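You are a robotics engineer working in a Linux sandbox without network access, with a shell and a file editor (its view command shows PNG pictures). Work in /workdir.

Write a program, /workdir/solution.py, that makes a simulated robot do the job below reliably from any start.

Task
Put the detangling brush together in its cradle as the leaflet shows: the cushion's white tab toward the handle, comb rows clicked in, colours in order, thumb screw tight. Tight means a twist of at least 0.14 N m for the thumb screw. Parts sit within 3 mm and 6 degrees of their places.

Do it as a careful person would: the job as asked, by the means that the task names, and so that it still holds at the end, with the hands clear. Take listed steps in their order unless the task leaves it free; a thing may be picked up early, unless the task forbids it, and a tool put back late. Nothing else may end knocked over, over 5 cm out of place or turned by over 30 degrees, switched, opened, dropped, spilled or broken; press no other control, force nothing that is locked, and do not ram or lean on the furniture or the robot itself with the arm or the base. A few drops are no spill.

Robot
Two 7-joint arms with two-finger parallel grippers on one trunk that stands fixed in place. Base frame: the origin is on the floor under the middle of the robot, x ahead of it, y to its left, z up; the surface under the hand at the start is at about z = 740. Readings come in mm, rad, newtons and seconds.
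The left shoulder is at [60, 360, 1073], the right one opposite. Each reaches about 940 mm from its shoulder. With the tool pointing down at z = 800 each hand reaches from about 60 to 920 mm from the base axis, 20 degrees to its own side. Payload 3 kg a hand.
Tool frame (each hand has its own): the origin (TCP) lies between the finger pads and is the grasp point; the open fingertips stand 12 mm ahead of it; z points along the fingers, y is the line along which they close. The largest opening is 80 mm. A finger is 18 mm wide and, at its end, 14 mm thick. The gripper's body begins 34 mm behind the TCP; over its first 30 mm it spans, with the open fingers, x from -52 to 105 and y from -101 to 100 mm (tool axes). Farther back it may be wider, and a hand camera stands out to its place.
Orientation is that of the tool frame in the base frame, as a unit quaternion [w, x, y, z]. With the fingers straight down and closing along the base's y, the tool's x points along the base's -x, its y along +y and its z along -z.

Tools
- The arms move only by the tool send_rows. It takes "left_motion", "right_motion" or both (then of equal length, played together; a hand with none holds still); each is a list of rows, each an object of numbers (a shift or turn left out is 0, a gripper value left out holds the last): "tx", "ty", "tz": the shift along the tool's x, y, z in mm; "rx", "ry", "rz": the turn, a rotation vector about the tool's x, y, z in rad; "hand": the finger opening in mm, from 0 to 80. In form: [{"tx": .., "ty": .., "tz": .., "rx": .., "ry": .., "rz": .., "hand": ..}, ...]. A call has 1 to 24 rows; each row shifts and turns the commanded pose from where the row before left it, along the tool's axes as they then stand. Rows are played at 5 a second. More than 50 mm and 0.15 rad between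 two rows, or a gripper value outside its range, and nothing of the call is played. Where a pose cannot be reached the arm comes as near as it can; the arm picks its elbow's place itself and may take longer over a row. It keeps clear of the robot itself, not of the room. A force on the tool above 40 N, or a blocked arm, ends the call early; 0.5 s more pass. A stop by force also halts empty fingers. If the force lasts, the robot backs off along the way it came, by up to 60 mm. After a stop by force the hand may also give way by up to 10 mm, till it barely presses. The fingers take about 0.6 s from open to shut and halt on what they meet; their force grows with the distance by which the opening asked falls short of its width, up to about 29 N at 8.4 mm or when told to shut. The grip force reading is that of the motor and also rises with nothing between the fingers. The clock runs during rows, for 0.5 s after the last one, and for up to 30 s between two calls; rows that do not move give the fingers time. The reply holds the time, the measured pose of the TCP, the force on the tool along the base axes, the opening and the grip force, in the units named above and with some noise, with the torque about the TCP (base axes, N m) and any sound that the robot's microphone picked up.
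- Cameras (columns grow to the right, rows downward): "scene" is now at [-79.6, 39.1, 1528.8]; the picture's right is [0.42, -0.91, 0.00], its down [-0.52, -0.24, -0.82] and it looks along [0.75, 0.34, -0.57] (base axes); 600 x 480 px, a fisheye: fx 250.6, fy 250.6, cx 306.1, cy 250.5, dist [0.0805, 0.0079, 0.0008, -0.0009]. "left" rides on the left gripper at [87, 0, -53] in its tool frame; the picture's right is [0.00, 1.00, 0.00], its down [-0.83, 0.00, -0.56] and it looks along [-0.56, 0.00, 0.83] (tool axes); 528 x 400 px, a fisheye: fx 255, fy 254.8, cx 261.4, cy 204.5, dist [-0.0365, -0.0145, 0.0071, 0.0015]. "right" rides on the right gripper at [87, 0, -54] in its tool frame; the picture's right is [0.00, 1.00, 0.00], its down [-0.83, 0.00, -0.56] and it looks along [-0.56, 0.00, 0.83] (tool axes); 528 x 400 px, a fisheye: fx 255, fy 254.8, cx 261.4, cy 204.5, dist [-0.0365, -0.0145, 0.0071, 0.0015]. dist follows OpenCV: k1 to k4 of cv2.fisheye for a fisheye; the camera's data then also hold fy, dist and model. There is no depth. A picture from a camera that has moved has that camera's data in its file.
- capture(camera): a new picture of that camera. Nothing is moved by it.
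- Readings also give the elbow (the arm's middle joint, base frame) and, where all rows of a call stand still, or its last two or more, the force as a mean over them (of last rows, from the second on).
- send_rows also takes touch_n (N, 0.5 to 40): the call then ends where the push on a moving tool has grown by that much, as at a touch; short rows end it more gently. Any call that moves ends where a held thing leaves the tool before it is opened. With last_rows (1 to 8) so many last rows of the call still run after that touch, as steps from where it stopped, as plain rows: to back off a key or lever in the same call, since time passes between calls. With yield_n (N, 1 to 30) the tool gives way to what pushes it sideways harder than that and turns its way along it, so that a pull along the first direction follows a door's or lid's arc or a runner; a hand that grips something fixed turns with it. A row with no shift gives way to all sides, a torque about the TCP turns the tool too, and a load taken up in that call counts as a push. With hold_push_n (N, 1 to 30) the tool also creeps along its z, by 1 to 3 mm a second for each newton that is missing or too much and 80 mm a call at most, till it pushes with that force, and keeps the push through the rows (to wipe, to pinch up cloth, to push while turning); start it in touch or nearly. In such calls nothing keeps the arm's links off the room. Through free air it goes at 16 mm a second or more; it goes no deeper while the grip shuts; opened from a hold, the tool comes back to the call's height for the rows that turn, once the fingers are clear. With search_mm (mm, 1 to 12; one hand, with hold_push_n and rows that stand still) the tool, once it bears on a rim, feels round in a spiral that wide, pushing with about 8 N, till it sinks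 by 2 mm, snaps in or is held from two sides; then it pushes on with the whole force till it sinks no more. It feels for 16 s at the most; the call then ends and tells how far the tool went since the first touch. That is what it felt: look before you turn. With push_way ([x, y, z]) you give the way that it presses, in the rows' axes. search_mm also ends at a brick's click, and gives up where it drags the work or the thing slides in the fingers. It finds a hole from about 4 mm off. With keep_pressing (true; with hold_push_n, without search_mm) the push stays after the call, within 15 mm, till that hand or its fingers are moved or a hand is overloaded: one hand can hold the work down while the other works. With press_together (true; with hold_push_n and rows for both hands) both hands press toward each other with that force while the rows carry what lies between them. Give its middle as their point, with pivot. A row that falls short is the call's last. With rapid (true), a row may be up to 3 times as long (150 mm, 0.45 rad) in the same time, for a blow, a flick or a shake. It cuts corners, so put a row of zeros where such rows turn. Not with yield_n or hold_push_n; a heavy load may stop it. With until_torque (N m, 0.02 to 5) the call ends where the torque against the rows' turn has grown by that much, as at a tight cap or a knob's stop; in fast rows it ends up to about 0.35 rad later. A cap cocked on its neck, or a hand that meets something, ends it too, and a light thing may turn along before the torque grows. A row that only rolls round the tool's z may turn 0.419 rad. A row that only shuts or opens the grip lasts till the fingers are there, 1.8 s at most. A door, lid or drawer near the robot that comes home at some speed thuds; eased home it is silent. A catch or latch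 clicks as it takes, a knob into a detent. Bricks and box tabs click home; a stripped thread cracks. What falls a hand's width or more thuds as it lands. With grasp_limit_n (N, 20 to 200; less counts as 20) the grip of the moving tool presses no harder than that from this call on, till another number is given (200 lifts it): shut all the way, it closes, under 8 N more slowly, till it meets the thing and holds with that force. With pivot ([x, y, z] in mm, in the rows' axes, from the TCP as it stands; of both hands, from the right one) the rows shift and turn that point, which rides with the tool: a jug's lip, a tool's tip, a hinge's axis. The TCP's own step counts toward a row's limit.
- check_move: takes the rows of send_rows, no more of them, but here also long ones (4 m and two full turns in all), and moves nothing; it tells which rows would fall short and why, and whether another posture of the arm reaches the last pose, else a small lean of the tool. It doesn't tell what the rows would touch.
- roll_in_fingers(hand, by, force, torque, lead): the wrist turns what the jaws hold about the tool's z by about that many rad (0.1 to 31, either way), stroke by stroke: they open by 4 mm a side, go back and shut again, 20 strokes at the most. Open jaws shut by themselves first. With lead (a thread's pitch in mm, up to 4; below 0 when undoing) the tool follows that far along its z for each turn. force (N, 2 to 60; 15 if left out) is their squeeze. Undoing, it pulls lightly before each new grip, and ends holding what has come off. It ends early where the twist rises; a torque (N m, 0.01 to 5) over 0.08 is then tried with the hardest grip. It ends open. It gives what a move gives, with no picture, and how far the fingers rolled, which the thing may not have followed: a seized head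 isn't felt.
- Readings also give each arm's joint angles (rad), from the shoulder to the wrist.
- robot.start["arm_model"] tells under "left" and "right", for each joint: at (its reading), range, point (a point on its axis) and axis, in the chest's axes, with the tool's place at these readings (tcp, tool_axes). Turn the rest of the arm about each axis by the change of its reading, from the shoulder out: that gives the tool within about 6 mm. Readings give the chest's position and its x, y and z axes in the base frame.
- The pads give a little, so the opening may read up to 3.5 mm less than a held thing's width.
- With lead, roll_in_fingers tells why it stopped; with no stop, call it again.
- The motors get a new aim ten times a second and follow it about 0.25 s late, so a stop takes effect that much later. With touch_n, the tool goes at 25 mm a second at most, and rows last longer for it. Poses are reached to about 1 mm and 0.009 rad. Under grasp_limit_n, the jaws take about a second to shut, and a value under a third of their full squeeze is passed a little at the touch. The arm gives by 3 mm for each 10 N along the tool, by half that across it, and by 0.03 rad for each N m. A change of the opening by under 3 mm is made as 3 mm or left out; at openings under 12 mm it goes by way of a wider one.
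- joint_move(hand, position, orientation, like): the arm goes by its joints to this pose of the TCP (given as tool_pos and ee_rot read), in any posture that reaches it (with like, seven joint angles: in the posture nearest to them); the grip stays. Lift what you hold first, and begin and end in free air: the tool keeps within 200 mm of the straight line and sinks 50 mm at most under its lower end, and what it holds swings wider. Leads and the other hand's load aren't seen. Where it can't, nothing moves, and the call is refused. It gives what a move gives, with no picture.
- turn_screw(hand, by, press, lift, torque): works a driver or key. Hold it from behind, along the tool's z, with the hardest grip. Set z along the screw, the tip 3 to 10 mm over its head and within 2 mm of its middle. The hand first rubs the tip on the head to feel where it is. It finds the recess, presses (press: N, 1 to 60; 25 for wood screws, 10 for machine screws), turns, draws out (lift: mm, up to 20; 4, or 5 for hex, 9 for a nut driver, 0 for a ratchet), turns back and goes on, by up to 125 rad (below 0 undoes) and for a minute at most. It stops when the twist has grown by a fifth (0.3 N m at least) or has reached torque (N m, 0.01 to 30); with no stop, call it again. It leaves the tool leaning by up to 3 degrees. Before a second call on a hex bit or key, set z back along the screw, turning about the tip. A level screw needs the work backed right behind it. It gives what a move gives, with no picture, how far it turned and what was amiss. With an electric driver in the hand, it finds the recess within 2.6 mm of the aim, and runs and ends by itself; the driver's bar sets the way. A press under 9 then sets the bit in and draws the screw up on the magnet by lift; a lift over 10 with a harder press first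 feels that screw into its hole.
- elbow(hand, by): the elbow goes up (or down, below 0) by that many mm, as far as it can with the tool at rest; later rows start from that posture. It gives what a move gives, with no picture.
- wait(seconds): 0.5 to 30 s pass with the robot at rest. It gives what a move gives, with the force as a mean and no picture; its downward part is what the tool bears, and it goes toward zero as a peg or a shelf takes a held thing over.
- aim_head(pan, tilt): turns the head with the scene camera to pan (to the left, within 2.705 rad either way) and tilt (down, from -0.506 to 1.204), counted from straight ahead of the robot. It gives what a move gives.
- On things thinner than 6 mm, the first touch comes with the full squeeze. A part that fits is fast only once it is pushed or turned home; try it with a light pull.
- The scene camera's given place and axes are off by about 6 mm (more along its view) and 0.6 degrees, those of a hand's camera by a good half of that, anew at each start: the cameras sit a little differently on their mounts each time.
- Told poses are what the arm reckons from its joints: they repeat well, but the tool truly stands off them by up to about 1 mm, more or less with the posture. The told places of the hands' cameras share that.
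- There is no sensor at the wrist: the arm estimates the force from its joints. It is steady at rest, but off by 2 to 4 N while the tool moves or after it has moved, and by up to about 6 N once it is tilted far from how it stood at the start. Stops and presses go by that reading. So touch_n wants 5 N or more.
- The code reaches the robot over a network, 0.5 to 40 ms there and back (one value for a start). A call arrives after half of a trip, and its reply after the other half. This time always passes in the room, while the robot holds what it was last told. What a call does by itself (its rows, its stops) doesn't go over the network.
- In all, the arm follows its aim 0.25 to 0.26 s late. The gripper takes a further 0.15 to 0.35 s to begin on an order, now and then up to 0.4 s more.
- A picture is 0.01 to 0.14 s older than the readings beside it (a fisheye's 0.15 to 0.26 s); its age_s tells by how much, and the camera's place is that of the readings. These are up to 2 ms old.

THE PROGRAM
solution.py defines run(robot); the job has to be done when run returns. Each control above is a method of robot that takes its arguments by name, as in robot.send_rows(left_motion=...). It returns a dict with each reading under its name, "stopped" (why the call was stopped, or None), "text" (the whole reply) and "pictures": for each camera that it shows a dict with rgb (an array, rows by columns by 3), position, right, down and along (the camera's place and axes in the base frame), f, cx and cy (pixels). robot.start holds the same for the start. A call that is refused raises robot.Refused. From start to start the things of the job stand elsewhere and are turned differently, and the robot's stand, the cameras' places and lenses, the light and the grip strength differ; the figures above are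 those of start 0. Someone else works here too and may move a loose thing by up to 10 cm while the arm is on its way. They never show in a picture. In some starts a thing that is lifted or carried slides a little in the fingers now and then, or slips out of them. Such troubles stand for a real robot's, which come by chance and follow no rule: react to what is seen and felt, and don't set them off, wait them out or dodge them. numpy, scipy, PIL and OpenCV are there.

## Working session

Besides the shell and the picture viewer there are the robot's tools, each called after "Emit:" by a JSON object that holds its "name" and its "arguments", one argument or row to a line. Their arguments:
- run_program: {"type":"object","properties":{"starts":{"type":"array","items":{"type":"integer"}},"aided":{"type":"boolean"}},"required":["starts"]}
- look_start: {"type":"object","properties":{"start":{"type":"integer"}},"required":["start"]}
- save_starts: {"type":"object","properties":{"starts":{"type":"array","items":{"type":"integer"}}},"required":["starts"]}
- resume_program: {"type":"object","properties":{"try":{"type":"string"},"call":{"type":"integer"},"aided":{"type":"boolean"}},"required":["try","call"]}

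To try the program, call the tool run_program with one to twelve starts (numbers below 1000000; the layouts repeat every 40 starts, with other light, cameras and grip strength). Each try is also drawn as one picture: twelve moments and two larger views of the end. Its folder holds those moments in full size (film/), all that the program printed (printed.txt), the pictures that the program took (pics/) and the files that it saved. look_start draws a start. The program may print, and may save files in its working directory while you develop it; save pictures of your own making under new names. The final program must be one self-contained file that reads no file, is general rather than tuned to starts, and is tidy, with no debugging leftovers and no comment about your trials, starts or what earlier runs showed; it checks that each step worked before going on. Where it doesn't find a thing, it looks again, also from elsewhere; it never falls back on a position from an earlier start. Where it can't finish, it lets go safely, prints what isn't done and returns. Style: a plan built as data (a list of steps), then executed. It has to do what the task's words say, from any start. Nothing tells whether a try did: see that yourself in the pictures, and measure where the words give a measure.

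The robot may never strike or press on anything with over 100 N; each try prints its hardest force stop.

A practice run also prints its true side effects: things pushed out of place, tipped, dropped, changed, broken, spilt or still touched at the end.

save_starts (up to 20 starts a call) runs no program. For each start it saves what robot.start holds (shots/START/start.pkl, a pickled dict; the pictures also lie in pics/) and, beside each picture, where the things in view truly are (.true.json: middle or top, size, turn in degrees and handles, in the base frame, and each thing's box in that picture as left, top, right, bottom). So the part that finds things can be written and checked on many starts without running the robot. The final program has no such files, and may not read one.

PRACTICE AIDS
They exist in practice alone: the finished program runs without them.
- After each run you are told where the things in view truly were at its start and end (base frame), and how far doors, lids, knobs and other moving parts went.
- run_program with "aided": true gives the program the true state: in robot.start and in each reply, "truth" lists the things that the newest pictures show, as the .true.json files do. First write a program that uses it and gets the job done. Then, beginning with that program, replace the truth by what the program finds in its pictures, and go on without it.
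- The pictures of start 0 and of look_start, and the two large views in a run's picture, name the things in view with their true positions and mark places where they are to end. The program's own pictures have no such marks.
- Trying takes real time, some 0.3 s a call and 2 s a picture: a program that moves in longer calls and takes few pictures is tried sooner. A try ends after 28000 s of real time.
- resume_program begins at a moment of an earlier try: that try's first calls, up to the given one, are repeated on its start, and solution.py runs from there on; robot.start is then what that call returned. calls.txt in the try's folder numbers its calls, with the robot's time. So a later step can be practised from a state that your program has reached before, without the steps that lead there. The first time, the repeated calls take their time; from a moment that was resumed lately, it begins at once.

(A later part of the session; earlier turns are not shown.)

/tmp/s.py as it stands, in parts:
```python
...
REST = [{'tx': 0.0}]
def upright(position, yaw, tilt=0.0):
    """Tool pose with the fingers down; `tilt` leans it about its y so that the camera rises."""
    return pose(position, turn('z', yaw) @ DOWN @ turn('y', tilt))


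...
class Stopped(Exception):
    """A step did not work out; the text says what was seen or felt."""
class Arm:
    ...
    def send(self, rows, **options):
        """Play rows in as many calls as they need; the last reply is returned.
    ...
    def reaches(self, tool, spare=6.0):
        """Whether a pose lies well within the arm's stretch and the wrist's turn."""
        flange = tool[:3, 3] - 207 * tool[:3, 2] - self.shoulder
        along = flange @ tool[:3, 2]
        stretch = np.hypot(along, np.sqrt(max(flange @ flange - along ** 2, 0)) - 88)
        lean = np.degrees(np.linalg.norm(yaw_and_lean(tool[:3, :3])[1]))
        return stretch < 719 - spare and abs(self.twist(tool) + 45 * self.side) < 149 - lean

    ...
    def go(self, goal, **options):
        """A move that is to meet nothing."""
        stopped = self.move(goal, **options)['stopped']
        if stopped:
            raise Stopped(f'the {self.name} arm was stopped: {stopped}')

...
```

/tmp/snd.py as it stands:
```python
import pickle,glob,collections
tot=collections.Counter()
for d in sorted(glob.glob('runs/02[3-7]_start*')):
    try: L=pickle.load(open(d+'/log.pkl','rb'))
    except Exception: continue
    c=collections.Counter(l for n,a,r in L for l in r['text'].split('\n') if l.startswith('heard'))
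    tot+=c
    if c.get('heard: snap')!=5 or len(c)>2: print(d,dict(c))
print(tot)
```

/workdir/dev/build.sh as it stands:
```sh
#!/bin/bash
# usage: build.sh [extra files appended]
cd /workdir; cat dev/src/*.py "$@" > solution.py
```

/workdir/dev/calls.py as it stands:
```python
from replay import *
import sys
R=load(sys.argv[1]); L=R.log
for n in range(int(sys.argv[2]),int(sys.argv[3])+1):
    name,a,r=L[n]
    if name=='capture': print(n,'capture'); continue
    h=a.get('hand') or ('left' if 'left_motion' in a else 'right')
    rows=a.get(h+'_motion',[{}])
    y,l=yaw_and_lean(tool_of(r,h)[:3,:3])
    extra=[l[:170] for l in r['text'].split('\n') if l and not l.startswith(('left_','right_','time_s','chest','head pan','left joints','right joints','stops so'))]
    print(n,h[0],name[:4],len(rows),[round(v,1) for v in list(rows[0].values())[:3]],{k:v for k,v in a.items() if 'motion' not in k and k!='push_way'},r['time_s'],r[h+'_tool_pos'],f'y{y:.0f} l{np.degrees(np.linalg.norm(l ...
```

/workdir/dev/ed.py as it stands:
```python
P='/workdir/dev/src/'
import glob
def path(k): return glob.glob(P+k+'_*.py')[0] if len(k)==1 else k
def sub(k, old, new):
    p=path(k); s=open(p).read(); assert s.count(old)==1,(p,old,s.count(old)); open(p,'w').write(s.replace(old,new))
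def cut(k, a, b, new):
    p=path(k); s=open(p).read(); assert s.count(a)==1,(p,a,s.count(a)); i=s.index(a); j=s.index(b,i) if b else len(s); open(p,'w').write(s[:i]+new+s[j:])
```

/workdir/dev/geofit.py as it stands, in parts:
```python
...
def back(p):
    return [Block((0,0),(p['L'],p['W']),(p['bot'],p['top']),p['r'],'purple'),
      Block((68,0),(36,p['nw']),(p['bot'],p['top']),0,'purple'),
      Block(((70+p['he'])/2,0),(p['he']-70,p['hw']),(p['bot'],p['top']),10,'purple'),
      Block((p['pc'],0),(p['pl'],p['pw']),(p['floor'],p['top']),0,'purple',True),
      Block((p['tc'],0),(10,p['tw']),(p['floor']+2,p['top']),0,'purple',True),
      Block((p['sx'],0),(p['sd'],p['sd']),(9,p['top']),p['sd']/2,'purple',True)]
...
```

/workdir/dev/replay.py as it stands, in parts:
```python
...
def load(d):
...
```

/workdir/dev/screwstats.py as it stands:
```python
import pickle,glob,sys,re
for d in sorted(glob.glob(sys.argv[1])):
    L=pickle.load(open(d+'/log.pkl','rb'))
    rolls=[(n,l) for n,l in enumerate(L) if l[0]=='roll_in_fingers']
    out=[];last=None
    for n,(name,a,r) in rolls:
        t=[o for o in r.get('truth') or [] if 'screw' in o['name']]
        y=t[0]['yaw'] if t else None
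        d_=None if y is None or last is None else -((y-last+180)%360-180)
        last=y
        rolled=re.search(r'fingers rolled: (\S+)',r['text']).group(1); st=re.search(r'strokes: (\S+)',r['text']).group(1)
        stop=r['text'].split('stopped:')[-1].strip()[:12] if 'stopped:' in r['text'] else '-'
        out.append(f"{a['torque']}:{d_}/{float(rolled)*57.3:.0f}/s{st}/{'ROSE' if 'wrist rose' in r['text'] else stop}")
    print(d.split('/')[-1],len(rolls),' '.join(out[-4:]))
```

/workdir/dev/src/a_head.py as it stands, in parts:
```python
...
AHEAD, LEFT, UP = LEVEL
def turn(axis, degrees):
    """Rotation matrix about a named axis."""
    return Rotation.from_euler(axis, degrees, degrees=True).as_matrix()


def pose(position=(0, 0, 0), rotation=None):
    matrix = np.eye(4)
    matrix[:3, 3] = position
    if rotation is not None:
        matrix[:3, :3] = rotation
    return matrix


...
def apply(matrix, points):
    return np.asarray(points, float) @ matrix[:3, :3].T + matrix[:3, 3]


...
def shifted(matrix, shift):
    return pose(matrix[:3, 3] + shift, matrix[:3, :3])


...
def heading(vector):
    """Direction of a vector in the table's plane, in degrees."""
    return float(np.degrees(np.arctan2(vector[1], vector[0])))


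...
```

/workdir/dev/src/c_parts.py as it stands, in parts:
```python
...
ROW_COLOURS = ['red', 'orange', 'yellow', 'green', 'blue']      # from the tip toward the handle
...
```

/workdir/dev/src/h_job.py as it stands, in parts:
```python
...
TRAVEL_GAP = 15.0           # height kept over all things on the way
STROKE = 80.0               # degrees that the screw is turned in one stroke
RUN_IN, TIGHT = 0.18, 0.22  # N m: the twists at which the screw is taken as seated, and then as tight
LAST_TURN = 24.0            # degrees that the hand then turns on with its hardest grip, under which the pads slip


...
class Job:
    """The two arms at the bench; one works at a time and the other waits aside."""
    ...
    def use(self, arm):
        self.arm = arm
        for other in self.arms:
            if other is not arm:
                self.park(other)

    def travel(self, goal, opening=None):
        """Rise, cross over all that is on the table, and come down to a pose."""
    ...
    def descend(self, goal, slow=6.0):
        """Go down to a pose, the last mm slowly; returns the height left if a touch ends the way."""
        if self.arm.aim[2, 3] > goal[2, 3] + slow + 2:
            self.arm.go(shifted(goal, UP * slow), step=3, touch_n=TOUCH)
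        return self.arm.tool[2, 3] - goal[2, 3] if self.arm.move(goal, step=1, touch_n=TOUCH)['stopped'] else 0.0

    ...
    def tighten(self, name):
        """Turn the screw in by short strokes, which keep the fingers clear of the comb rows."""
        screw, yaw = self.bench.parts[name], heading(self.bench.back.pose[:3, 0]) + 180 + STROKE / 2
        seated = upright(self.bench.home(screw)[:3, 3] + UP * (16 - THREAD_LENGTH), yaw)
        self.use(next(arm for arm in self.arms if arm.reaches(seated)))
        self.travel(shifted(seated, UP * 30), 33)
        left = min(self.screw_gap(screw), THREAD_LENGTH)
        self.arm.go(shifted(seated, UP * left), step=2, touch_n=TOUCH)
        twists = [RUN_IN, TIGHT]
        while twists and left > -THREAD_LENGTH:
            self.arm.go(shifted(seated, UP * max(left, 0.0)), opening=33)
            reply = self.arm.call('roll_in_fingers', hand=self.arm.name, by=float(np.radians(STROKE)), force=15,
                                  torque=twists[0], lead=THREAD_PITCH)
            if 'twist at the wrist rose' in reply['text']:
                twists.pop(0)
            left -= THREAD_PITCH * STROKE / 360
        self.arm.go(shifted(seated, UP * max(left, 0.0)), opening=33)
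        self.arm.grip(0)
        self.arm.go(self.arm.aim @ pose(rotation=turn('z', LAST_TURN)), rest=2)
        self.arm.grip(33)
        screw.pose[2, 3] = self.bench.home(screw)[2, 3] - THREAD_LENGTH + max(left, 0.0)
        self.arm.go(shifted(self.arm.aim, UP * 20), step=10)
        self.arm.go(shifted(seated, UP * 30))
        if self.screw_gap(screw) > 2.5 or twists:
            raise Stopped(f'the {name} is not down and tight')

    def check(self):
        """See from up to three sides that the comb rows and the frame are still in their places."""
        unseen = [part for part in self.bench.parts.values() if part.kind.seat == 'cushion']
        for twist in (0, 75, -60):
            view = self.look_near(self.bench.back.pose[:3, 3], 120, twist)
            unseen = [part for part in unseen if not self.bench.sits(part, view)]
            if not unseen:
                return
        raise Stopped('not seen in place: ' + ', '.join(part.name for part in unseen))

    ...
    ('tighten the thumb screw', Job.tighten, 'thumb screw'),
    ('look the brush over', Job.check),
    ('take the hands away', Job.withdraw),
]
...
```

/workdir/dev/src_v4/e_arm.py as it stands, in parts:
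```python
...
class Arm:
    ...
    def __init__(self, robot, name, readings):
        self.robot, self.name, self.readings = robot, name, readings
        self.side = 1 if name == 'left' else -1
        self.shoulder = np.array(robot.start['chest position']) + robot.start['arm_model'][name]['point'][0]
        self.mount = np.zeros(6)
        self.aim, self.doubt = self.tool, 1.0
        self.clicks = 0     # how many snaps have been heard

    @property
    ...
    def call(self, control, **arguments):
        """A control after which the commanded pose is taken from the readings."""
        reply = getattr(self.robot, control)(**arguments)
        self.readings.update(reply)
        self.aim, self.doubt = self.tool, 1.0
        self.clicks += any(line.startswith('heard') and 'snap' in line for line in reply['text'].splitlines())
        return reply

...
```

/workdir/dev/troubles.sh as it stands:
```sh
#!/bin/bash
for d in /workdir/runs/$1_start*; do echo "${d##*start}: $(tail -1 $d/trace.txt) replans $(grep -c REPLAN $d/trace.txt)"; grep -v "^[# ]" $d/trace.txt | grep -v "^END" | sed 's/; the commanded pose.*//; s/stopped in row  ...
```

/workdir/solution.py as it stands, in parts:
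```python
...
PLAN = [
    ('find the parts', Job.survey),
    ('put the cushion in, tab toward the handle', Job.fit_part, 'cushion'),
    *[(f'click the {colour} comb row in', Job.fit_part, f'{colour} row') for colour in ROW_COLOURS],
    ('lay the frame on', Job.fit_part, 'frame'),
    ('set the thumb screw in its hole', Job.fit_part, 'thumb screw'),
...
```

```bash
cd /workdir; cp -r dev/src dev/src_v5; cat > /tmp/e1.py <<'E'
from ed import *
sub('h', """STROKE = 80.0               # degrees that the screw is turned in one stroke
""", """ASKEW, STROKE = 30.0, 50.0  # degrees: how far from square to the brush the jaws begin a stroke, and its length
""")
sub('h', """LAST_TURN = 24.0            # degrees that the hand then turns on with its hardest grip, under which the pads slip
""", """LAST_TURN = [{'rz': 0.035}] * 12    # slow rows that then follow with the hardest grip, till the pads slip
""")
sub('h', "+ 180 + STROKE / 2", "+ 180 + ASKEW")
sub('h', "        self.arm.go(self.arm.aim @ pose(rotation=turn('z', LAST_TURN)), rest=2)\n", "        self.arm.send(LAST_TURN + REST * 2)\n")
sub('h', '''    def check(self):
''', '''    def secure_rows(self):
        """If a comb row was heard to pop out, press on the rows from the handle on till it has clicked in again."""
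        for colour in reversed(ROW_COLOURS):
            if sum(arm.clicks for arm in self.arms) >= len(ROW_COLOURS):
                return
            row = self.bench.parts[colour + ' row']
            teeth = upright(apply(row.pose, UP * (row.shape.box[1, 2] + 12)), heading(self.bench.back.pose[:3, 0]) + 180)
            self.use(next(arm for arm in self.arms if arm.reaches(teeth)))
            self.travel(shifted(teeth, UP * 20), 0)
            if not 0 < self.descend(shifted(teeth, UP * -4), 12) < 9:
                raise Stopped(f'the {row.name} is not felt in its place')
            self.arm.send(REST * 6, push_way=self.arm.downward, hold_push_n=row.kind.push)
            self.arm.go(shifted(teeth, UP * 20), step=10)

    def check(self):
''')
sub('h', """    ('look the brush over', Job.check),
""", """    ('keep the comb rows clicked in', Job.secure_rows),
    ('look the brush over', Job.check),
""")
sub('e', "        self.clicks = 0     # how many snaps have been heard\n", "        self.clicks = 0     # how many snaps have been heard, less the pops of what came out again\n")
sub('e', """        self.clicks += any(line.startswith('heard') and 'snap' in line for line in reply['text'].splitlines())
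""", """        sounds = ' '.join(line for line in reply['text'].splitlines() if line.startswith('heard'))
        self.clicks += sounds.count('snap') - sounds.count('pop')
""")
E
./py /tmp/e1.py; awk 'length>120{print FILENAME": "FNR}' dev/src/*; cat runs/027_start71/calls.txt | sed -n '610,620p' | cut -c1-200; ls runs/027_start71 runs/024*; ls dev; grep -n "resume" -r dev/*.py | head
```

```text
dev/src/h_job.py: 358
610 1171.4 s roll_in_fingers
611 1174.4 s send_rows
612 1181.8 s roll_in_fingers
613 1184.6 s send_rows
614 1197.2 s roll_in_fingers
615 1198.8 s send_rows
616 1211.2 s roll_in_fingers
617 1212.2 s send_rows
618 1213.3 s send_rows
619 1214.3 s send_rows
620 1214.3 s capture
runs/024_start45:
calls.txt
film
film.png
log.pkl
pics
printed.txt
solution.py
state.pkl
trace.txt

runs/027_start71:
calls.txt
film
film.png
log.pkl
pics
printed.txt
solution.py
state.pkl
trace.txt
base0.py
build.sh
calls.py
cam0.py
dims.py
ed.py
exp1.py
explib.py
flip.py
fliptest.py
geo0.pkl
geofit.py
leaflets.py
lib.py
mosaic.py
obstest.py
ovstats.py
percep.py
plantest.py
postures.py
prooftest.py
relief.py
replay.py
screwset.py
screwstats.py
show.py
sighttest.py
src
src_v0
src_v1
src_v2
src_v3
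src_v4
src_v5
stress.py
tab.py
tones.py
tonestats.py
trace.py
troubles.sh
twist.py
v.py
```

```bash
cd /workdir; cat > /tmp/e2.py <<'E'
from ed import *
sub('h', """            row = self.bench.parts[colour + ' row']
            teeth = upright(apply(row.pose, UP * (row.shape.box[1, 2] + 12)), heading(self.bench.back.pose[:3, 0]) + 180)
""", """            row, yaw = self.bench.parts[colour + ' row'], heading(self.bench.back.pose[:3, 0]) + 180
            teeth = upright(apply(row.pose, UP * (row.shape.box[1, 2] + 12)), yaw)
""")
E
./py /tmp/e2.py
cat > /tmp/mk.py <<'E'
import pickle,base64,sys
S=pickle.load(open('runs/027_start71/state.pkl','rb'))[620]
S={k:S[k] for k in ('mount','poses','fitted','table','leaflet','clutter','large','wood')}
import numpy as np
def plain(v):
    if isinstance(v,np.ndarray): return v.tolist()
    if isinstance(v,dict): return {k:plain(w) for k,w in v.items()}
    if isinstance(v,(list,tuple)): return [plain(w) for w in v]
    return float(v) if isinstance(v,np.floating) else v
open('/tmp/resume_pop.py','w').write('''
_S = %r
_init3 = Job.__init__
def _init4(j, r):
    _init3(j, r); b = j.bench
    j.arms[0].mount[:] = _S['mount']; j.arms[0].clicks = 4
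    for k, p in b.parts.items(): p.pose = np.array(_S['poses'][k]); p.fitted = k in _S['fitted']
    b.table = _S['table']; b.leaflet = tuple(map(np.array, _S['leaflet'])); b.clutter = np.array(_S['clutter']).reshape(-1, 2); b.large = np.array(_S['large'], bool); b.wood = np.array(_S['wood'], np.float32)
Job.__init__ = _init4
del PLAN[:-3]
''' % plain(S))
E
./py /tmp/mk.py; dev/build.sh dev/trace.py /tmp/resume_pop.py; python3 -c "import ast;ast.parse(open('solution.py').read())"; wc solution.py; tail -c 600 solution.py
```

```text
  1911  21555 249369 solution.py
4375]], [[382.9793395996094, -597.5771484375]], [[850.9793090820312, -597.5771484375]], [[886.9793090820312, -361.5771484375]]]}
_init3 = Job.__init__
def _init4(j, r):
    _init3(j, r); b = j.bench
    j.arms[0].mount[:] = _S['mount']; j.arms[0].clicks = 4
    for k, p in b.parts.items(): p.pose = np.array(_S['poses'][k]); p.fitted = k in _S['fitted']
    b.table = _S['table']; b.leaflet = tuple(map(np.array, _S['leaflet'])); b.clutter = np.array(_S['clutter']).reshape(-1, 2); b.large = np.array(_S['large'], bool); b.wood = np.array(_S['wood'], np.float32)
Job.__init__ = _init4
del PLAN[:-3]
```

Emit:
{"name": "resume_program", "arguments": {
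  "try": "027_start71",
  "call": 620,
  "aided": true
}}

```text
start 71: the program ran to its end; ended at 1236 s after 14 calls; force stops 0; side effects: none; picture: runs/028_start71/film.png
truly, at the start (base frame, mm): brush cushion middle [393.0, 85.0, 746.0], turned -30.0 degrees; brush frame middle [717.0, 151.0, 744.0], turned -7.0 degrees; red comb row middle [582.0, -211.0, 744.0], turned 123.0 degrees; orange comb row middle [623.0, 195.0, 744.0], turned -178.0 degrees; yellow comb row middle [762.0, -41.0, 744.0], turned -149.0 degrees; green comb row middle [535.0, 224.0, 744.0], turned 110.0 degrees; blue comb row middle [661.0, -95.0, 744.0], turned -128.0 degrees; thumb screw middle [761.0, -134.0, 751.0], turned -52.0 degrees; thumb nut middle [566.0, -322.0, 747.0], turned -90.0 degrees; thumb nut middle [626.0, -322.0, 747.0], turned -90.0 degrees; crank middle [723.0, -313.0, 759.0], turned -5.0 degrees; brush back middle [591.0, -38.0, 755.0], turned -90.0 degrees; mill stand middle [631.0, -452.0, 810.0], turned -90.0 degrees; hair towel middle [701.0, 389.0, 761.0], its own corners [[778.0, 465.0, 743.0], [710.0, 408.0, 743.0], [563.0, 443.0, 778.0], [666.0, 267.0, 746.0]], 28% lying open; bridge bar middle [746.0, -452.0, 745.0], turned -87.0 degrees; leaflet middle [916.0, -10.0, 873.0], turned -92.0 degrees
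truly, at the end (base frame, mm): brush cushion middle [591.0, 17.0, 763.0], turned -90.0 degrees; brush frame middle [591.0, 7.0, 766.0], turned -90.0 degrees; red comb row middle [590.0, 51.0, 777.0], turned -90.0 degrees; orange comb row middle [590.0, 35.0, 777.0], turned -89.0 degrees; yellow comb row middle [591.0, 19.0, 777.0], turned -89.0 degrees; green comb row middle [591.0, 3.0, 777.0], turned -90.0 degrees; blue comb row middle [591.0, -13.0, 777.0], turned -90.0 degrees; thumb screw middle [591.0, -46.0, 769.0], turned -116.0 degrees; thumb nut middle [566.0, -322.0, 747.0], turned -90.0 degrees; coarse sieve middle [566.0, -602.0, 753.0], turned -90.0 degrees; mill stand middle [631.0, -452.0, 810.0], turned -90.0 degrees; thumb nut middle [626.0, -322.0, 747.0], turned -90.0 degrees
FAILED 0 troubles
```

```bash
cd /workdir; cat runs/028_start71/trace.txt | cut -c1-260; ./py dev/calls.py runs/028_start71 1 14 | cut -c1-250
```

```text
      #4 send_rows {'touch_n': 6.0} [592.0, -12.2, 806.9] F [0.2, 0.1, 1.8] op 0.0 ['stopped in row 11 (right hand): TOUCH']
      #5 send_rows {'hold_push_n': 24.0} [592.9, -11.1, 805.2] F [-4.7, -3.1, 25.2] op 0.0 ['heard: snap']
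   #11 sits -> True red row [590.2  51.3 776.5] r1/0  err [ 0.2  0.3 -0.5] ttilt 0
   #11 sits -> True orange row [590.3  35.4 776.5] r1/0  err [ 0.3  0.4 -0.5] ttilt 0
   #11 sits -> True yellow row [590.4  19.4 776.5] r1/0  err [-0.6  0.4 -0.5] ttilt 0
   #11 sits -> True green row [590.5   3.4 776.4] r1/0  err [-0.5  0.4 -0.6] ttilt 0
   #11 sits -> True blue row [590.7 -12.6 776.4] r1/0  err [-0.3  0.4 -0.6] ttilt 0
   #11 sits -> True frame [590.5   6.8 766.2] r0/0  err [-0.5 -0.2  0.2] ttilt 0
   #11 check -> checked
The brush is together and its screw is tight.
END calls 14 t 1236 cpu 2
[ WARN:0@0.446] global loadsave.cpp:275 findDecoder imread_('runs/028_start71/pics/000_right.png'): can't open/read file: check file path/integrity
Traceback (most recent call last):
  File "/workdir/dev/calls.py", line 3, in <module>
    R=load(sys.argv[1]); L=R.log
  File "/workdir/dev/replay.py", line 24, in load
    return Robot()
  File "/workdir/dev/replay.py", line 13, in __init__
    def __init__(s): s.n=0; s.log=L; s.dir=d; s.start=s.full(0); s.stop=10**9
                                                      ~~~~~~^^^
  File "/workdir/dev/replay.py", line 15, in full
    r=dict(L[n][2]); r['pictures']={k:dict(v,rgb=cv2.imread(files[n] if n else f'{d}/pics/000_{k}.png')[...,::-1].copy()) for k,v in r['pictures'].items()}; return r
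                                                 ~~~~~~~~~~~~~~~~~~~~~~~~~~~~~~~~~~~~~~~~~~~~~~~~~~~~~~^^^^^^^^^^
TypeError: 'NoneType' object is not subscriptable
```

```bash
cd /workdir; dev/build.sh dev/trace.py
```

```text
(no output)
```

Emit:
{"name": "run_program", "arguments": {
  "starts": [122,99,111,88,90,91,92,93,94,95,96,97],
  "aided": true
}}

```text
start 122: the program ran to its end; ended at 1338 s after 658 calls; force stops 0; side effects: none; picture: runs/029_start122/film.png
truly, at the start (base frame, mm): brush cushion middle [471.0, 32.0, 746.0], turned 148.0 degrees; brush frame middle [647.0, 121.0, 744.0], turned -9.0 degrees; red comb row middle [587.0, -254.0, 744.0], turned 30.0 degrees; orange comb row middle [741.0, -251.0, 744.0], turned -175.0 degrees; yellow comb row middle [773.0, 148.0, 744.0], turned -171.0 degrees; green comb row middle [629.0, 127.0, 747.0], turned -147.0 degrees; blue comb row middle [659.0, -151.0, 744.0], turned -163.0 degrees; thumb screw middle [783.0, 1.0, 751.0], turned -97.0 degrees; thumb nut middle [566.0, -372.0, 747.0], turned -90.0 degrees; thumb nut middle [626.0, -372.0, 747.0], turned -90.0 degrees; crank middle [723.0, -364.0, 759.0], turned -5.0 degrees; hair towel middle [702.0, 339.0, 761.0], its own corners [[778.0, 415.0, 743.0], [710.0, 358.0, 743.0], [563.0, 393.0, 778.0], [666.0, 216.0, 746.0]], 28% lying open; mill stand middle [631.0, -502.0, 810.0], turned -90.0 degrees; brush back middle [591.0, -88.0, 755.0], turned -90.0 degrees; bridge bar middle [746.0, -502.0, 745.0], turned -87.0 degrees; coarse sieve middle [566.0, -652.0, 753.0], turned -90.0 degrees
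truly, at the end (base frame, mm): brush cushion middle [592.0, -33.0, 763.0], turned -90.0 degrees; brush frame middle [592.0, -43.0, 766.0], turned -90.0 degrees; red comb row middle [592.0, 1.0, 777.0], turned -90.0 degrees; orange comb row middle [592.0, -15.0, 777.0], turned -90.0 degrees; yellow comb row middle [592.0, -31.0, 777.0], turned -90.0 degrees; green comb row middle [592.0, -47.0, 777.0], turned -91.0 degrees; blue comb row middle [592.0, -63.0, 777.0], turned -90.0 degrees; thumb screw middle [592.0, -95.0, 769.0], turned -113.0 degrees; thumb nut middle [566.0, -372.0, 747.0], turned -90.0 degrees; mill stand middle [631.0, -502.0, 810.0], turned -90.0 degrees; thumb nut middle [626.0, -372.0, 747.0], turned -90.0 degrees; coarse sieve middle [566.0, -652.0, 753.0], turned -90.0 degrees
TIGHT 1 troubles

start 99: the program ran to its end; ended at 1410 s after 703 calls; force stops 0; side effects: none; picture: runs/029_start99/film.png
truly, at the start (base frame, mm): brush cushion middle [512.0, 121.0, 746.0], turned 163.0 degrees; brush frame middle [767.0, 140.0, 744.0], turned 23.0 degrees; red comb row middle [705.0, -224.0, 744.0], turned -90.0 degrees; orange comb row middle [837.0, 135.0, 744.0], turned -148.0 degrees; yellow comb row middle [803.0, -87.0, 745.0], turned -52.0 degrees; green comb row middle [589.0, 203.0, 744.0], turned -44.0 degrees; blue comb row middle [735.0, 205.0, 744.0], turned 157.0 degrees; thumb screw middle [769.0, -11.0, 756.0], turned -141.0 degrees; thumb nut middle [616.0, -322.0, 747.0], turned -90.0 degrees; thumb nut middle [676.0, -322.0, 747.0], turned -90.0 degrees; hair towel middle [751.0, 389.0, 761.0], its own corners [[828.0, 465.0, 743.0], [760.0, 408.0, 743.0], [613.0, 443.0, 778.0], [716.0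, 267.0, 746.0]], 28% lying open; crank middle [773.0, -313.0, 759.0], turned -5.0 degrees; brush back middle [641.0, -38.0, 755.0], turned -90.0 degrees; mill stand middle [681.0, -452.0, 810.0], turned -90.0 degrees; bridge bar middle [796.0, -452.0, 745.0], turned -87.0 degrees
truly, at the end (base frame, mm): brush cushion middle [641.0, 17.0, 763.0], turned -90.0 degrees; brush frame middle [642.0, 7.0, 766.0], turned -90.0 degrees; red comb row middle [641.0, 51.0, 777.0], turned -90.0 degrees; orange comb row middle [641.0, 35.0, 777.0], turned -90.0 degrees; yellow comb row middle [641.0, 19.0, 777.0], turned -90.0 degrees; green comb row middle [641.0, 3.0, 777.0], turned -89.0 degrees; blue comb row middle [641.0, -13.0, 777.0], turned 91.0 degrees; thumb screw middle [642.0, -45.0, 769.0], turned -156.0 degrees; thumb nut middle [616.0, -322.0, 747.0], turned -90.0 degrees; coarse sieve middle [616.0, -602.0, 753.0], turned -90.0 degrees; mill stand middle [681.0, -452.0, 810.0], turned -90.0 degrees
TIGHT 2 troubles

start 111: the program ran to its end; ended at 1344 s after 690 calls; force stops 0; side effects: none; picture: runs/029_start111/film.png
truly, at the start (base frame, mm): brush cushion middle [393.0, 85.0, 746.0], turned -30.0 degrees; brush frame middle [717.0, 151.0, 744.0], turned -7.0 degrees; red comb row middle [582.0, -211.0, 744.0], turned 123.0 degrees; orange comb row middle [623.0, 195.0, 744.0], turned -178.0 degrees; yellow comb row middle [762.0, -41.0, 744.0], turned -150.0 degrees; green comb row middle [535.0, 224.0, 744.0], turned 110.0 degrees; blue comb row middle [661.0, -96.0, 744.0], turned -128.0 degrees; thumb screw middle [761.0, -134.0, 751.0], turned -52.0 degrees; thumb nut middle [566.0, -322.0, 747.0],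 turned -90.0 degrees; thumb nut middle [626.0, -322.0, 747.0], turned -90.0 degrees; mill stand middle [631.0, -452.0, 810.0], turned -90.0 degrees; crank middle [723.0, -314.0, 759.0], turned -5.0 degrees; bridge bar middle [746.0, -452.0, 745.0], turned -87.0 degrees; coarse sieve middle [566.0, -602.0, 753.0], turned -90.0 degrees; brush back middle [591.0, -38.0, 755.0], turned -90.0 degrees; fine sieve middle [656.0, -602.0, 753.0], turned -90.0 degrees
truly, at the end (base frame, mm): brush cushion middle [592.0, 17.0, 763.0], turned -90.0 degrees; brush frame middle [593.0, 7.0, 766.0], turned -90.0 degrees; red comb row middle [592.0, 51.0, 777.0], turned -90.0 degrees; orange comb row middle [592.0, 35.0, 777.0], turned -90.0 degrees; yellow comb row middle [592.0, 19.0, 777.0], turned -90.0 degrees; green comb row middle [592.0, 3.0, 777.0], turned -90.0 degrees; blue comb row middle [592.0, -13.0, 777.0], turned -90.0 degrees; thumb screw middle [592.0, -45.0, 769.0], turned -161.0 degrees; thumb nut middle [566.0, -322.0, 747.0], turned -90.0 degrees; coarse sieve middle [566.0, -602.0, 753.0], turned -90.0 degrees; mill stand middle [631.0, -452.0, 810.0], turned -90.0 degrees; thumb nut middle [626.0, -322.0, 747.0], turned -90.0 degrees
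TIGHT 2 troubles

start 88: the program ran to its end; ended at 1461 s after 760 calls; force stops 0; side effects: none; picture: runs/029_start88/film.png
truly, at the start (base frame, mm): brush cushion middle [487.0, 190.0, 746.0], turned -57.0 degrees; brush frame middle [671.0, 211.0, 744.0], turned 146.0 degrees; red comb row middle [797.0, 146.0, 744.0], turned -37.0 degrees; orange comb row middle [542.0, 284.0, 744.0], turned -164.0 degrees; yellow comb row middle [740.0, -158.0, 744.0], turned 124.0 degrees; green comb row middle [557.0, -168.0, 744.0], turned -70.0 degrees; blue comb row middle [665.0, -87.0, 744.0], turned -174.0 degrees; thumb screw middle [758.0, 36.0, 751.0], turned 80.0 degrees; thumb nut middle [566.0, -272.0, 747.0], turned -90.0 degrees; thumb nut middle [626.0, -272.0, 747.0], turned -90.0 degrees; brush back middle [591.0, 12.0, 755.0], turned -90.0 degrees; mill stand middle [631.0, -402.0, 810.0], turned -90.0 degrees; crank middle [723.0, -263.0, 759.0], turned -5.0 degrees; hair towel middle [701.0, 439.0, 761.0], its own corners [[778.0, 515.0, 743.0], [710.0, 458.0, 743.0], [563.0, 493.0, 778.0], [666.0, 317.0, 746.0]], 28% lying open; bridge bar middle [746.0, -402.0, 745.0], turned -87.0 degrees; coarse sieve middle [566.0, -552.0, 753.0], turned -90.0 degrees
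truly, at the end (base frame, mm): brush cushion middle [591.0, 65.0, 763.0], turned -90.0 degrees; brush frame middle [590.0, 55.0, 766.0], turned -91.0 degrees; red comb row middle [591.0, 100.0, 777.0], turned -90.0 degrees; orange comb row middle [591.0, 84.0, 777.0], turned -91.0 degrees; yellow comb row middle [591.0, 68.0, 777.0], turned -90.0 degrees; green comb row middle [591.0, 52.0, 777.0], turned -91.0 degrees; blue comb row middle [591.0, 36.0, 777.0], turned -91.0 degrees; thumb screw middle [591.0, 4.0, 769.0], turned -93.0 degrees; coarse sieve middle [566.0, -552.0, 753.0], turned -90.0 degrees; mill stand middle [631.0, -402.0, 810.0], turned -90.0 degrees; thumb nut middle [566.0, -272.0, 747.0], turned -90.0 degrees; fine sieve middle [656.0, -552.0, 753.0], turned -90.0 degrees; thumb nut middle [626.0, -272.0, 747.0], turned -90.0 degrees
TIGHT 9 troubles

start 90: the program ran to its end; ended at 1342 s after 654 calls; force stops 0; side effects: none; picture: runs/029_start90/film.png
truly, at the start (base frame, mm): brush cushion middle [787.0, -78.0, 746.0], turned -104.0 degrees; brush frame middle [665.0, 30.0, 744.0], turned 1.0 degrees; red comb row middle [630.0, 40.0, 747.0], turned -97.0 degrees; orange comb row middle [484.0, -172.0, 744.0], turned -37.0 degrees; yellow comb row middle [773.0, 65.0, 744.0], turned -158.0 degrees; green comb row middle [465.0, -100.0, 744.0], turned -40.0 degrees; blue comb row middle [648.0, 91.0, 744.0], turned -44.0 degrees; thumb screw middle [603.0, -363.0, 751.0], turned 173.0 degrees; brush back middle [591.0, -188.0, 755.0], turned -90.0 degrees; thumb nut middle [626.0, -472.0, 747.0], turned -90.0 degrees; crank middle [723.0, -463.0, 759.0], turned -5.0 degrees; thumb nut middle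 [566.0, -472.0, 747.0], turned -90.0 degrees; leaflet middle [933.0, -132.0, 873.0], turned -90.0 degrees; hair towel middle [702.0, 239.0, 761.0], its own corners [[778.0, 315.0, 743.0], [710.0, 258.0, 743.0], [563.0, 293.0, 778.0], [666.0, 117.0, 746.0]], 28% lying open; mill stand middle [631.0, -602.0, 810.0], turned -90.0 degrees; mini blender base middle [739.0, 447.0, 782.0], turned -90.0 degrees
truly, at the end (base frame, mm): brush cushion middle [592.0, -133.0, 763.0], turned -90.0 degrees; brush frame middle [592.0, -143.0, 766.0], turned -90.0 degrees; red comb row middle [592.0, -99.0, 777.0], turned -90.0 degrees; orange comb row middle [592.0, -115.0, 777.0], turned -89.0 degrees; yellow comb row middle [592.0, -131.0, 777.0], turned -91.0 degrees; green comb row middle [592.0, -147.0, 777.0], turned -89.0 degrees; blue comb row middle [592.0, -163.0, 777.0], turned -89.0 degrees; thumb screw middle [591.0, -195.0, 769.0], turned -112.0 degrees; thumb nut middle [566.0, -472.0, 747.0], turned -90.0 degrees; thumb nut middle [626.0, -472.0, 747.0], turned -90.0 degrees; mill stand middle [631.0, -602.0, 810.0], turned -90.0 degrees
TIGHT 0 troubles

start 91: the program ran to its end; ended at 1302 s after 637 calls; force stops 0; side effects: none; picture: runs/029_start91/film.png
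truly, at the start (base frame, mm): brush cushion middle [454.0, 4.0, 746.0], turned 123.0 degrees; brush frame middle [723.0, 53.0, 744.0], turned 2.0 degrees; red comb row middle [560.0, -330.0, 744.0], turned 115.0 degrees; orange comb row middle [722.0, 113.0, 744.0], turned 85.0 degrees; yellow comb row middle [591.0, 54.0, 744.0], turned 158.0 degrees; green comb row middle [783.0, -185.0, 744.0], turned 46.0 degrees; blue comb row middle [796.0, 61.0, 747.0], turned 12.0 degrees; thumb screw middle [755.0, -89.0, 754.0], turned -24.0 degrees; thumb nut middle [566.0, -422.0, 747.0], turned -90.0 degrees; thumb nut middle [626.0, -422.0, 747.0], turned -90.0 degrees; hair towel middle [702.0, 289.0, 761.0], its own corners [[778.0, 365.0, 743.0], [710.0, 308.0, 743.0], [563.0, 343.0, 778.0], [666.0, 166.0, 746.0]], 28% lying open; brush back middle [591.0, -138.0, 755.0], turned -90.0 degrees; crank middle [723.0, -414.0, 759.0], turned -5.0 degrees; mill stand middle [631.0, -552.0, 810.0], turned -90.0 degrees
truly, at the end (base frame, mm): brush cushion middle [592.0, -83.0, 763.0], turned -90.0 degrees; brush frame middle [592.0, -93.0, 766.0], turned -90.0 degrees; red comb row middle [592.0, -49.0, 777.0], turned -90.0 degrees; orange comb row middle [592.0, -65.0, 777.0], turned -91.0 degrees; yellow comb row middle [592.0, -81.0, 777.0], turned -90.0 degrees; green comb row middle [592.0, -97.0, 777.0], turned -91.0 degrees; blue comb row middle [592.0, -113.0, 777.0], turned -90.0 degrees; thumb screw middle [591.0, -146.0, 769.0], turned -162.0 degrees; thumb nut middle [566.0, -422.0, 747.0], turned -90.0 degrees; thumb nut middle [626.0, -422.0, 747.0], turned -90.0 degrees; mill stand middle [631.0, -552.0, 810.0], turned -90.0 degrees
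TIGHT 0 troubles

start 92: the program ran to its end; ended at 1493 s after 747 calls; force stops 0; side effects: none; picture: runs/029_start92/film.png
truly, at the start (base frame, mm): brush cushion middle [649.0, 142.0, 746.0], turned -55.0 degrees; brush frame middle [829.0, -105.0, 744.0], turned 85.0 degrees; red comb row middle [586.0, -264.0, 744.0], turned 26.0 degrees; orange comb row middle [716.0, -102.0, 744.0], turned -1.0 degrees; yellow comb row middle [727.0, -249.0, 744.0], turned -98.0 degrees; green comb row middle [829.0, -222.0, 744.0], turned 163.0 degrees; blue comb row middle [515.0, 120.0, 744.0], turned -149.0 degrees; thumb screw middle [778.0, 162.0, 751.0], turned 131.0 degrees; thumb nut middle [616.0, -372.0, 747.0], turned -90.0 degrees; thumb nut middle [676.0, -372.0, 747.0], turned -90.0 degrees; hair towel middle [751.0, 339.0, 761.0], its own corners [[828.0, 415.0, 743.0], [760.0, 358.0, 743.0], [613.0, 393.0, 778.0], [716.0, 217.0, 746.0]], 28% lying open; mill stand middle [681.0, -502.0, 810.0], turned -90.0 degrees; crank middle [773.0, -363.0, 759.0], turned -5.0 degrees; brush back middle [641.0, -88.0, 755.0], turned -90.0 degrees; bridge bar middle [796.0, -502.0, 745.0], turned -87.0 degrees
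truly, at the end (base frame, mm): brush cushion middle [640.0, -35.0, 763.0], turned -90.0 degrees; brush frame middle [640.0, -45.0, 766.0], turned -91.0 degrees; red comb row middle [641.0, 0.0, 777.0], turned -90.0 degrees; orange comb row middle [641.0, -16.0, 777.0], turned 90.0 degrees; yellow comb row middle [640.0, -32.0, 777.0], turned -90.0 degrees; green comb row middle [640.0, -48.0, 777.0], turned -89.0 degrees; blue comb row middle [640.0, -64.0, 777.0], turned -91.0 degrees; thumb screw middle [641.0, -96.0, 769.0], turned -111.0 degrees; thumb nut middle [616.0, -372.0, 747.0], turned -90.0 degrees; mill stand middle [681.0, -502.0, 810.0], turned -90.0 degrees
TIGHT 5 troubles

start 93: the program ran to its end; ended at 1351 s after 658 calls; force stops 0; side effects: none; picture: runs/029_start93/film.png
truly, at the start (base frame, mm): brush cushion middle [399.0, -27.0, 746.0], turned -116.0 degrees; brush frame middle [663.0, 59.0, 744.0], turned -161.0 degrees; red comb row middle [777.0, 97.0, 744.0], turned -106.0 degrees; orange comb row middle [698.0, 27.0, 748.0], turned -100.0 degrees; yellow comb row middle [667.0, -210.0, 744.0], turned -173.0 degrees; green comb row middle [784.0, -196.0, 744.0], turned -91.0 degrees; blue comb row middle [614.0, -297.0, 744.0], turned 28.0 degrees; thumb screw middle [779.0, -111.0, 751.0], turned -177.0 degrees; thumb nut middle [566.0, -422.0, 747.0], turned -90.0 degrees; hair towel middle [702.0, 289.0, 761.0], its own corners [[778.0, 365.0, 743.0], [710.0, 308.0, 743.0], [563.0, 343.0, 778.0], [666.0, 167.0, 746.0]], 28% lying open; thumb nut middle [626.0, -422.0, 747.0], turned -90.0 degrees; mill stand middle [631.0, -552.0, 810.0], turned -90.0 degrees; crank middle [723.0, -413.0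, 759.0], turned -5.0 degrees; brush back middle [591.0, -138.0, 755.0], turned -90.0 degrees; bridge bar middle [746.0, -552.0, 745.0], turned -87.0 degrees; mini blender base middle [739.0, 497.0, 782.0], turned -90.0 degrees
truly, at the end (base frame, mm): brush cushion middle [591.0, -85.0, 763.0], turned -90.0 degrees; brush frame middle [591.0, -96.0, 766.0], turned -91.0 degrees; red comb row middle [591.0, -51.0, 777.0], turned -91.0 degrees; orange comb row middle [591.0, -67.0, 777.0], turned -90.0 degrees; yellow comb row middle [591.0, -83.0, 777.0], turned -90.0 degrees; green comb row middle [591.0, -99.0, 777.0], turned -91.0 degrees; blue comb row middle [591.0, -115.0, 777.0], turned -90.0 degrees; thumb screw middle [591.0, -146.0, 769.0], turned -137.0 degrees; thumb nut middle [566.0, -422.0, 747.0], turned -90.0 degrees; thumb nut middle [626.0, -422.0, 747.0], turned -90.0 degrees; mill stand middle [631.0, -552.0, 810.0], turned -90.0 degrees
TIGHT 2 troubles

start 94: the program ran to its end; ended at 1223 s after 618 calls; force stops 0; side effects: none; picture: runs/029_start94/film.png
truly, at the start (base frame, mm): brush cushion middle [546.0, 123.0, 746.0], turned -61.0 degrees; brush frame middle [688.0, 148.0, 744.0], turned 21.0 degrees; red comb row middle [845.0, -259.0, 744.0], turned -78.0 degrees; orange comb row middle [607.0, -133.0, 744.0], turned -100.0 degrees; yellow comb row middle [802.0, 130.0, 744.0], turned 3.0 degrees; green comb row middle [732.0, -263.0, 744.0], turned -2.0 degrees; blue comb row middle [862.0, 113.0, 744.0], turned 35.0 degrees; thumb screw middle [750.0, 24.0, 751.0], turned -177.0 degrees; thumb nut middle [666.0, -322.0, 747.0], turned -90.0 degrees; thumb nut middle [726.0, -322.0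, 747.0], turned -90.0 degrees; mill stand middle [731.0, -452.0, 810.0], turned -90.0 degrees; crank middle [823.0, -313.0, 759.0], turned -5.0 degrees; brush back middle [691.0, -38.0, 755.0], turned -90.0 degrees; hair towel middle [801.0, 389.0, 761.0], its own corners [[878.0, 465.0, 743.0], [810.0, 408.0, 743.0], [663.0, 443.0, 778.0], [766.0, 267.0, 746.0]], 28% lying open; bridge bar middle [846.0, -452.0, 745.0], turned -87.0 degrees; coarse sieve middle [666.0, -602.0, 753.0], turned -90.0 degrees
truly, at the end (base frame, mm): brush cushion middle [692.0, 17.0, 763.0], turned -90.0 degrees; brush frame middle [692.0, 7.0, 766.0], turned -91.0 degrees; red comb row middle [692.0, 51.0, 777.0], turned -90.0 degrees; orange comb row middle [692.0, 35.0, 777.0], turned -90.0 degrees; yellow comb row middle [692.0, 19.0, 777.0], turned -90.0 degrees; green comb row middle [692.0, 3.0, 777.0], turned -91.0 degrees; blue comb row middle [692.0, -13.0, 777.0], turned -90.0 degrees; thumb screw middle [691.0, -45.0, 769.0], turned 82.0 degrees
TIGHT 0 troubles

start 95: the program ran to its end; ended at 1285 s after 629 calls; force stops 0; side effects: none; picture: runs/029_start95/film.png
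truly, at the start (base frame, mm): brush cushion middle [564.0, 101.0, 746.0], turned -1.0 degrees; brush frame middle [683.0, 130.0, 744.0], turned -101.0 degrees; red comb row middle [477.0, 61.0, 744.0], turned 116.0 degrees; orange comb row middle [628.0, -255.0, 744.0], turned -1.0 degrees; yellow comb row middle [762.0, -1.0, 744.0], turned -73.0 degrees; green comb row middle [502.0, -34.0, 744.0], turned -88.0 degrees; blue comb row middle [755.0, 127.0, 744.0], turned -107.0 degrees; thumb screw middle [767.0, -114.0, 751.0], turned -97.0 degrees; hair towel middle [701.0, 339.0, 761.0], its own corners [[778.0, 415.0, 743.0], [710.0, 358.0, 743.0], [563.0, 393.0, 778.0], [666.0, 217.0, 746.0]], 28% lying open; brush back middle [591.0, -88.0, 755.0], turned -90.0 degrees; mini blender base middle [739.0, 547.0, 782.0], turned -90.0 degrees; thumb nut middle [566.0, -372.0, 747.0], turned -90.0 degrees; thumb nut middle [626.0, -372.0, 747.0], turned -90.0 degrees; crank middle [723.0, -363.0, 759.0], turned -5.0 degrees
truly, at the end (base frame, mm): brush cushion middle [591.0, -34.0, 763.0], turned -91.0 degrees; brush frame middle [591.0, -43.0, 766.0], turned -91.0 degrees; red comb row middle [592.0, 1.0, 777.0], turned -90.0 degrees; orange comb row middle [591.0, -15.0, 777.0], turned -90.0 degrees; yellow comb row middle [591.0, -31.0, 777.0], turned -91.0 degrees; green comb row middle [591.0, -47.0, 777.0], turned -91.0 degrees; blue comb row middle [591.0, -63.0, 777.0], turned -91.0 degrees; thumb screw middle [591.0, -95.0, 769.0], turned -134.0 degrees; thumb nut middle [566.0, -372.0, 747.0], turned -90.0 degrees; mill stand middle [631.0, -502.0, 810.0], turned -90.0 degrees; thumb nut middle [626.0, -372.0, 747.0], turned -90.0 degrees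; coarse sieve middle [566.0, -652.0, 753.0], turned -90.0 degrees
TIGHT 0 troubles

start 96: the program ran to its end; ended at 1453 s after 725 calls; force stops 0; side effects: none; picture: runs/029_start96/film.png
truly, at the start (base frame, mm): brush cushion middle [473.0, 54.0, 746.0], turned -86.0 degrees; brush frame middle [749.0, 111.0, 744.0], turned 105.0 degrees; red comb row middle [654.0, -212.0, 744.0], turned 6.0 degrees; orange comb row middle [652.0, 97.0, 744.0], turned -16.0 degrees; yellow comb row middle [768.0, -226.0, 744.0], turned 107.0 degrees; green comb row middle [671.0, 23.0, 745.0], turned 165.0 degrees; blue comb row middle [786.0, -11.0, 744.0], turned 115.0 degrees; thumb screw middle [721.0, -23.0, 755.0], turned -97.0 degrees; thumb nut middle [566.0, -372.0, 747.0], turned -90.0 degrees; thumb nut middle [626.0, -372.0, 747.0], turned -90.0 degrees; brush back middle [591.0, -88.0, 755.0], turned -90.0 degrees; hair towel middle [701.0, 339.0, 761.0], its own corners [[778.0, 415.0, 743.0], [710.0, 358.0, 743.0], [563.0, 393.0, 778.0], [666.0, 217.0, 746.0]], 28% lying open; crank middle [723.0, -363.0, 759.0], turned -5.0 degrees; mill stand middle [631.0, -502.0, 810.0], turned -90.0 degrees
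truly, at the end (base frame, mm): brush cushion middle [592.0, -34.0, 763.0], turned -90.0 degrees; brush frame middle [591.0, -44.0, 766.0], turned -91.0 degrees; red comb row middle [592.0, 0.0, 777.0], turned -90.0 degrees; orange comb row middle [592.0, -16.0, 777.0], turned -90.0 degrees; yellow comb row middle [592.0, -32.0, 777.0], turned -91.0 degrees; green comb row middle [592.0, -48.0, 777.0], turned -91.0 degrees; blue comb row middle [591.0, -64.0, 777.0], turned -90.0 degrees; thumb screw middle [591.0, -95.0, 769.0], turned -107.0 degrees; thumb nut middle [566.0, -372.0, 747.0], turned -90.0 degrees; mill stand middle [631.0, -502.0, 810.0], turned -90.0 degrees; thumb nut middle [626.0, -372.0, 747.0], turned -90.0 degrees; coarse sieve middle [566.0, -652.0, 753.0], turned -90.0 degrees
TIGHT 1 troubles

start 97: the program ran to its end; ended at 1360 s after 680 calls; force stops 0; side effects: none; picture: runs/029_start97/film.png
truly, at the start (base frame, mm): brush cushion middle [488.0, 165.0, 746.0], turned -104.0 degrees; brush frame middle [771.0, 212.0, 744.0], turned -107.0 degrees; red comb row middle [759.0, -151.0, 744.0], turned 167.0 degrees; orange comb row middle [800.0, 2.0, 744.0], turned 30.0 degrees; yellow comb row middle [649.0, -140.0, 744.0], turned 61.0 degrees; green comb row middle [690.0, 203.0, 744.0], turned 6.0 degrees; blue comb row middle [631.0, 198.0, 744.0], turned 1.0 degrees; thumb screw middle [683.0, -72.0, 751.0], turned 72.0 degrees; thumb nut middle [566.0, -272.0, 747.0], turned -90.0 degrees; thumb nut middle [626.0, -272.0, 747.0], turned -90.0 degrees; brush back middle [591.0, 12.0, 755.0], turned -90.0 degrees; crank middle [723.0, -264.0, 759.0], turned -5.0 degrees; mill stand middle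 [631.0, -402.0, 810.0], turned -90.0 degrees; hair towel middle [702.0, 439.0, 761.0], its own corners [[778.0, 515.0, 743.0], [710.0, 458.0, 743.0], [563.0, 493.0, 778.0], [666.0, 316.0, 746.0]], 28% lying open
truly, at the end (base frame, mm): brush cushion middle [592.0, 67.0, 763.0], turned -90.0 degrees; brush frame middle [593.0, 57.0, 766.0], turned -90.0 degrees; red comb row middle [592.0, 101.0, 777.0], turned -90.0 degrees; orange comb row middle [592.0, 85.0, 777.0], turned -90.0 degrees; yellow comb row middle [592.0, 69.0, 777.0], turned -91.0 degrees; green comb row middle [592.0, 53.0, 777.0], turned 90.0 degrees; blue comb row middle [592.0, 37.0, 777.0], turned -91.0 degrees; thumb screw middle [592.0, 5.0, 769.0], turned -89.0 degrees; coarse sieve middle [566.0, -552.0, 753.0], turned -90.0 degrees; mill stand middle [631.0, -402.0, 810.0], turned -90.0 degrees; thumb nut middle [566.0, -272.0, 747.0], turned -90.0 degrees; fine sieve middle [656.0, -552.0, 753.0], turned -90.0 degrees; thumb nut middle [626.0, -272.0, 747.0], turned -90.0 degrees
TIGHT 1 troubles
```

```bash
cd /workdir; dev/troubles.sh 029; ./py /tmp/snd.py | tail -1; grep -c 'heard: pop\|crack\|thud' runs/029*/trace.txt; ./py dev/screwstats.py 'runs/029_start*' | cut -c1-200
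```

```text
111: END calls 690 t 1344 cpu 142 replans 4
   1 click the green comb row in: the right arm was stopped: the held thing left the tool
   1 set the thumb screw in its hole: the thumb screw did not go home
   1 The brush is together and its screw is tight.
122: END calls 658 t 1338 cpu 148 replans 3
   1 click the green comb row in: the right arm was stopped: the force on the tool changed by as much as was asked
   1 The brush is together and its screw is tight.
88: END calls 760 t 1461 cpu 170 replans 2
   4 look the brush over: not seen in place: frame
   1 look the brush over: not seen in place: red row, frame
   3 look the brush over: not seen in place: frame
   1 Not done
90: END calls 654 t 1342 cpu 161 replans 0
   1 The brush is together and its screw is tight.
91: END calls 637 t 1302 cpu 136 replans 1
   1 The brush is together and its screw is tight.
92: END calls 747 t 1493 cpu 199 replans 1
   3 click the orange comb row in: the right arm was stopped: the held thing left the tool
   1 lay the frame on: the right arm was stopped: the held thing left the tool
   1 lay the frame on: the frame has slid in the fingers
   1 The brush is together and its screw is tight.
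93: END calls 658 t 1351 cpu 193 replans 1
   1 click the orange comb row in: the right arm was stopped: the held thing left the tool
   1 lay the frame on: the right arm was stopped: the held thing left the tool
   1 The brush is together and its screw is tight.
94: END calls 618 t 1223 cpu 140 replans 1
   1 The brush is together and its screw is tight.
95: END calls 629 t 1285 cpu 130 replans 1
   1 The brush is together and its screw is tight.
96: END calls 725 t 1453 cpu 169 replans 6
   1 set the thumb screw in its hole: the thumb screw did not go home
   1 The brush is together and its screw is tight.
97: END calls 680 t 1360 cpu 151 replans 5
   1 click the green comb row in: the left arm was stopped: the held thing left the tool
   1 The brush is together and its screw is tight.
99: END calls 703 t 1410 cpu 167 replans 2
   1 click the orange comb row in: the right arm was stopped: the held thing left the tool
   1 click the blue comb row in: the left arm was stopped: the held thing left the tool
   1 The brush is together and its screw is tight.
Counter({'heard: snap': 238, 'heard: pop': 2, 'heard: thud': 1})
runs/029_start111/trace.txt:1
runs/029_start122/trace.txt:0
runs/029_start88/trace.txt:0
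runs/029_start90/trace.txt:0
runs/029_start91/trace.txt:0
runs/029_start92/trace.txt:0
runs/029_start93/trace.txt:0
runs/029_start94/trace.txt:0
runs/029_start95/trace.txt:0
runs/029_start96/trace.txt:0
runs/029_start97/trace.txt:0
runs/029_start99/trace.txt:1
029_start111 45 0.18:49.0/50/s1/- 0.18:50.0/50/s1/- 0.18:16.0/12/s2/ROSE 0.22:8.0/2/s2/ROSE
029_start122 45 0.18:49.0/50/s1/- 0.18:50.0/50/s1/- 0.18:21.0/11/s2/ROSE 0.22:4.0/37/s2/ROSE
029_start88 44 0.18:51.0/50/s1/- 0.18:50.0/50/s1/- 0.18:46.0/32/s2/ROSE 0.22:8.0/2/s2/ROSE
029_start90 45 0.18:48.0/50/s1/- 0.18:50.0/50/s1/- 0.18:31.0/22/s2/ROSE 0.22:5.0/2/s2/ROSE
029_start91 44 0.18:48.0/50/s1/- 0.18:51.0/50/s1/- 0.18:48.0/32/s2/ROSE 0.22:4.0/17/s2/ROSE
029_start92 45 0.18:51.0/50/s1/- 0.18:50.0/50/s1/- 0.18:10.0/2/s2/ROSE 0.22:10.0/2/s2/ROSE
029_start93 44 0.18:50.0/50/s1/- 0.18:52.0/50/s1/- 0.18:42.0/32/s2/ROSE 0.22:7.0/2/s2/ROSE
029_start94 45 0.18:52.0/50/s1/- 0.18:50.0/50/s1/- 0.18:4.0/2/s2/ROSE 0.22:9.0/2/s2/ROSE
029_start95 46 0.18:50.0/50/s1/- 0.18:36.0/50/s2/- 0.18:1.0/2/s2/ROSE 0.22:2.0/20/s2/ROSE
029_start96 45 0.18:49.0/50/s1/- 0.18:50.0/50/s1/- 0.18:26.0/12/s2/ROSE 0.22:4.0/20/s2/ROSE
029_start97 45 0.18:50.0/50/s1/- 0.18:50.0/50/s1/- 0.18:24.0/12/s2/ROSE 0.22:8.0/2/s2/ROSE
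029_start99 45 0.18:50.0/50/s1/- 0.18:50.0/50/s1/- 0.18:22.0/12/s2/ROSE 0.22:4.0/2/s2/ROSE
```

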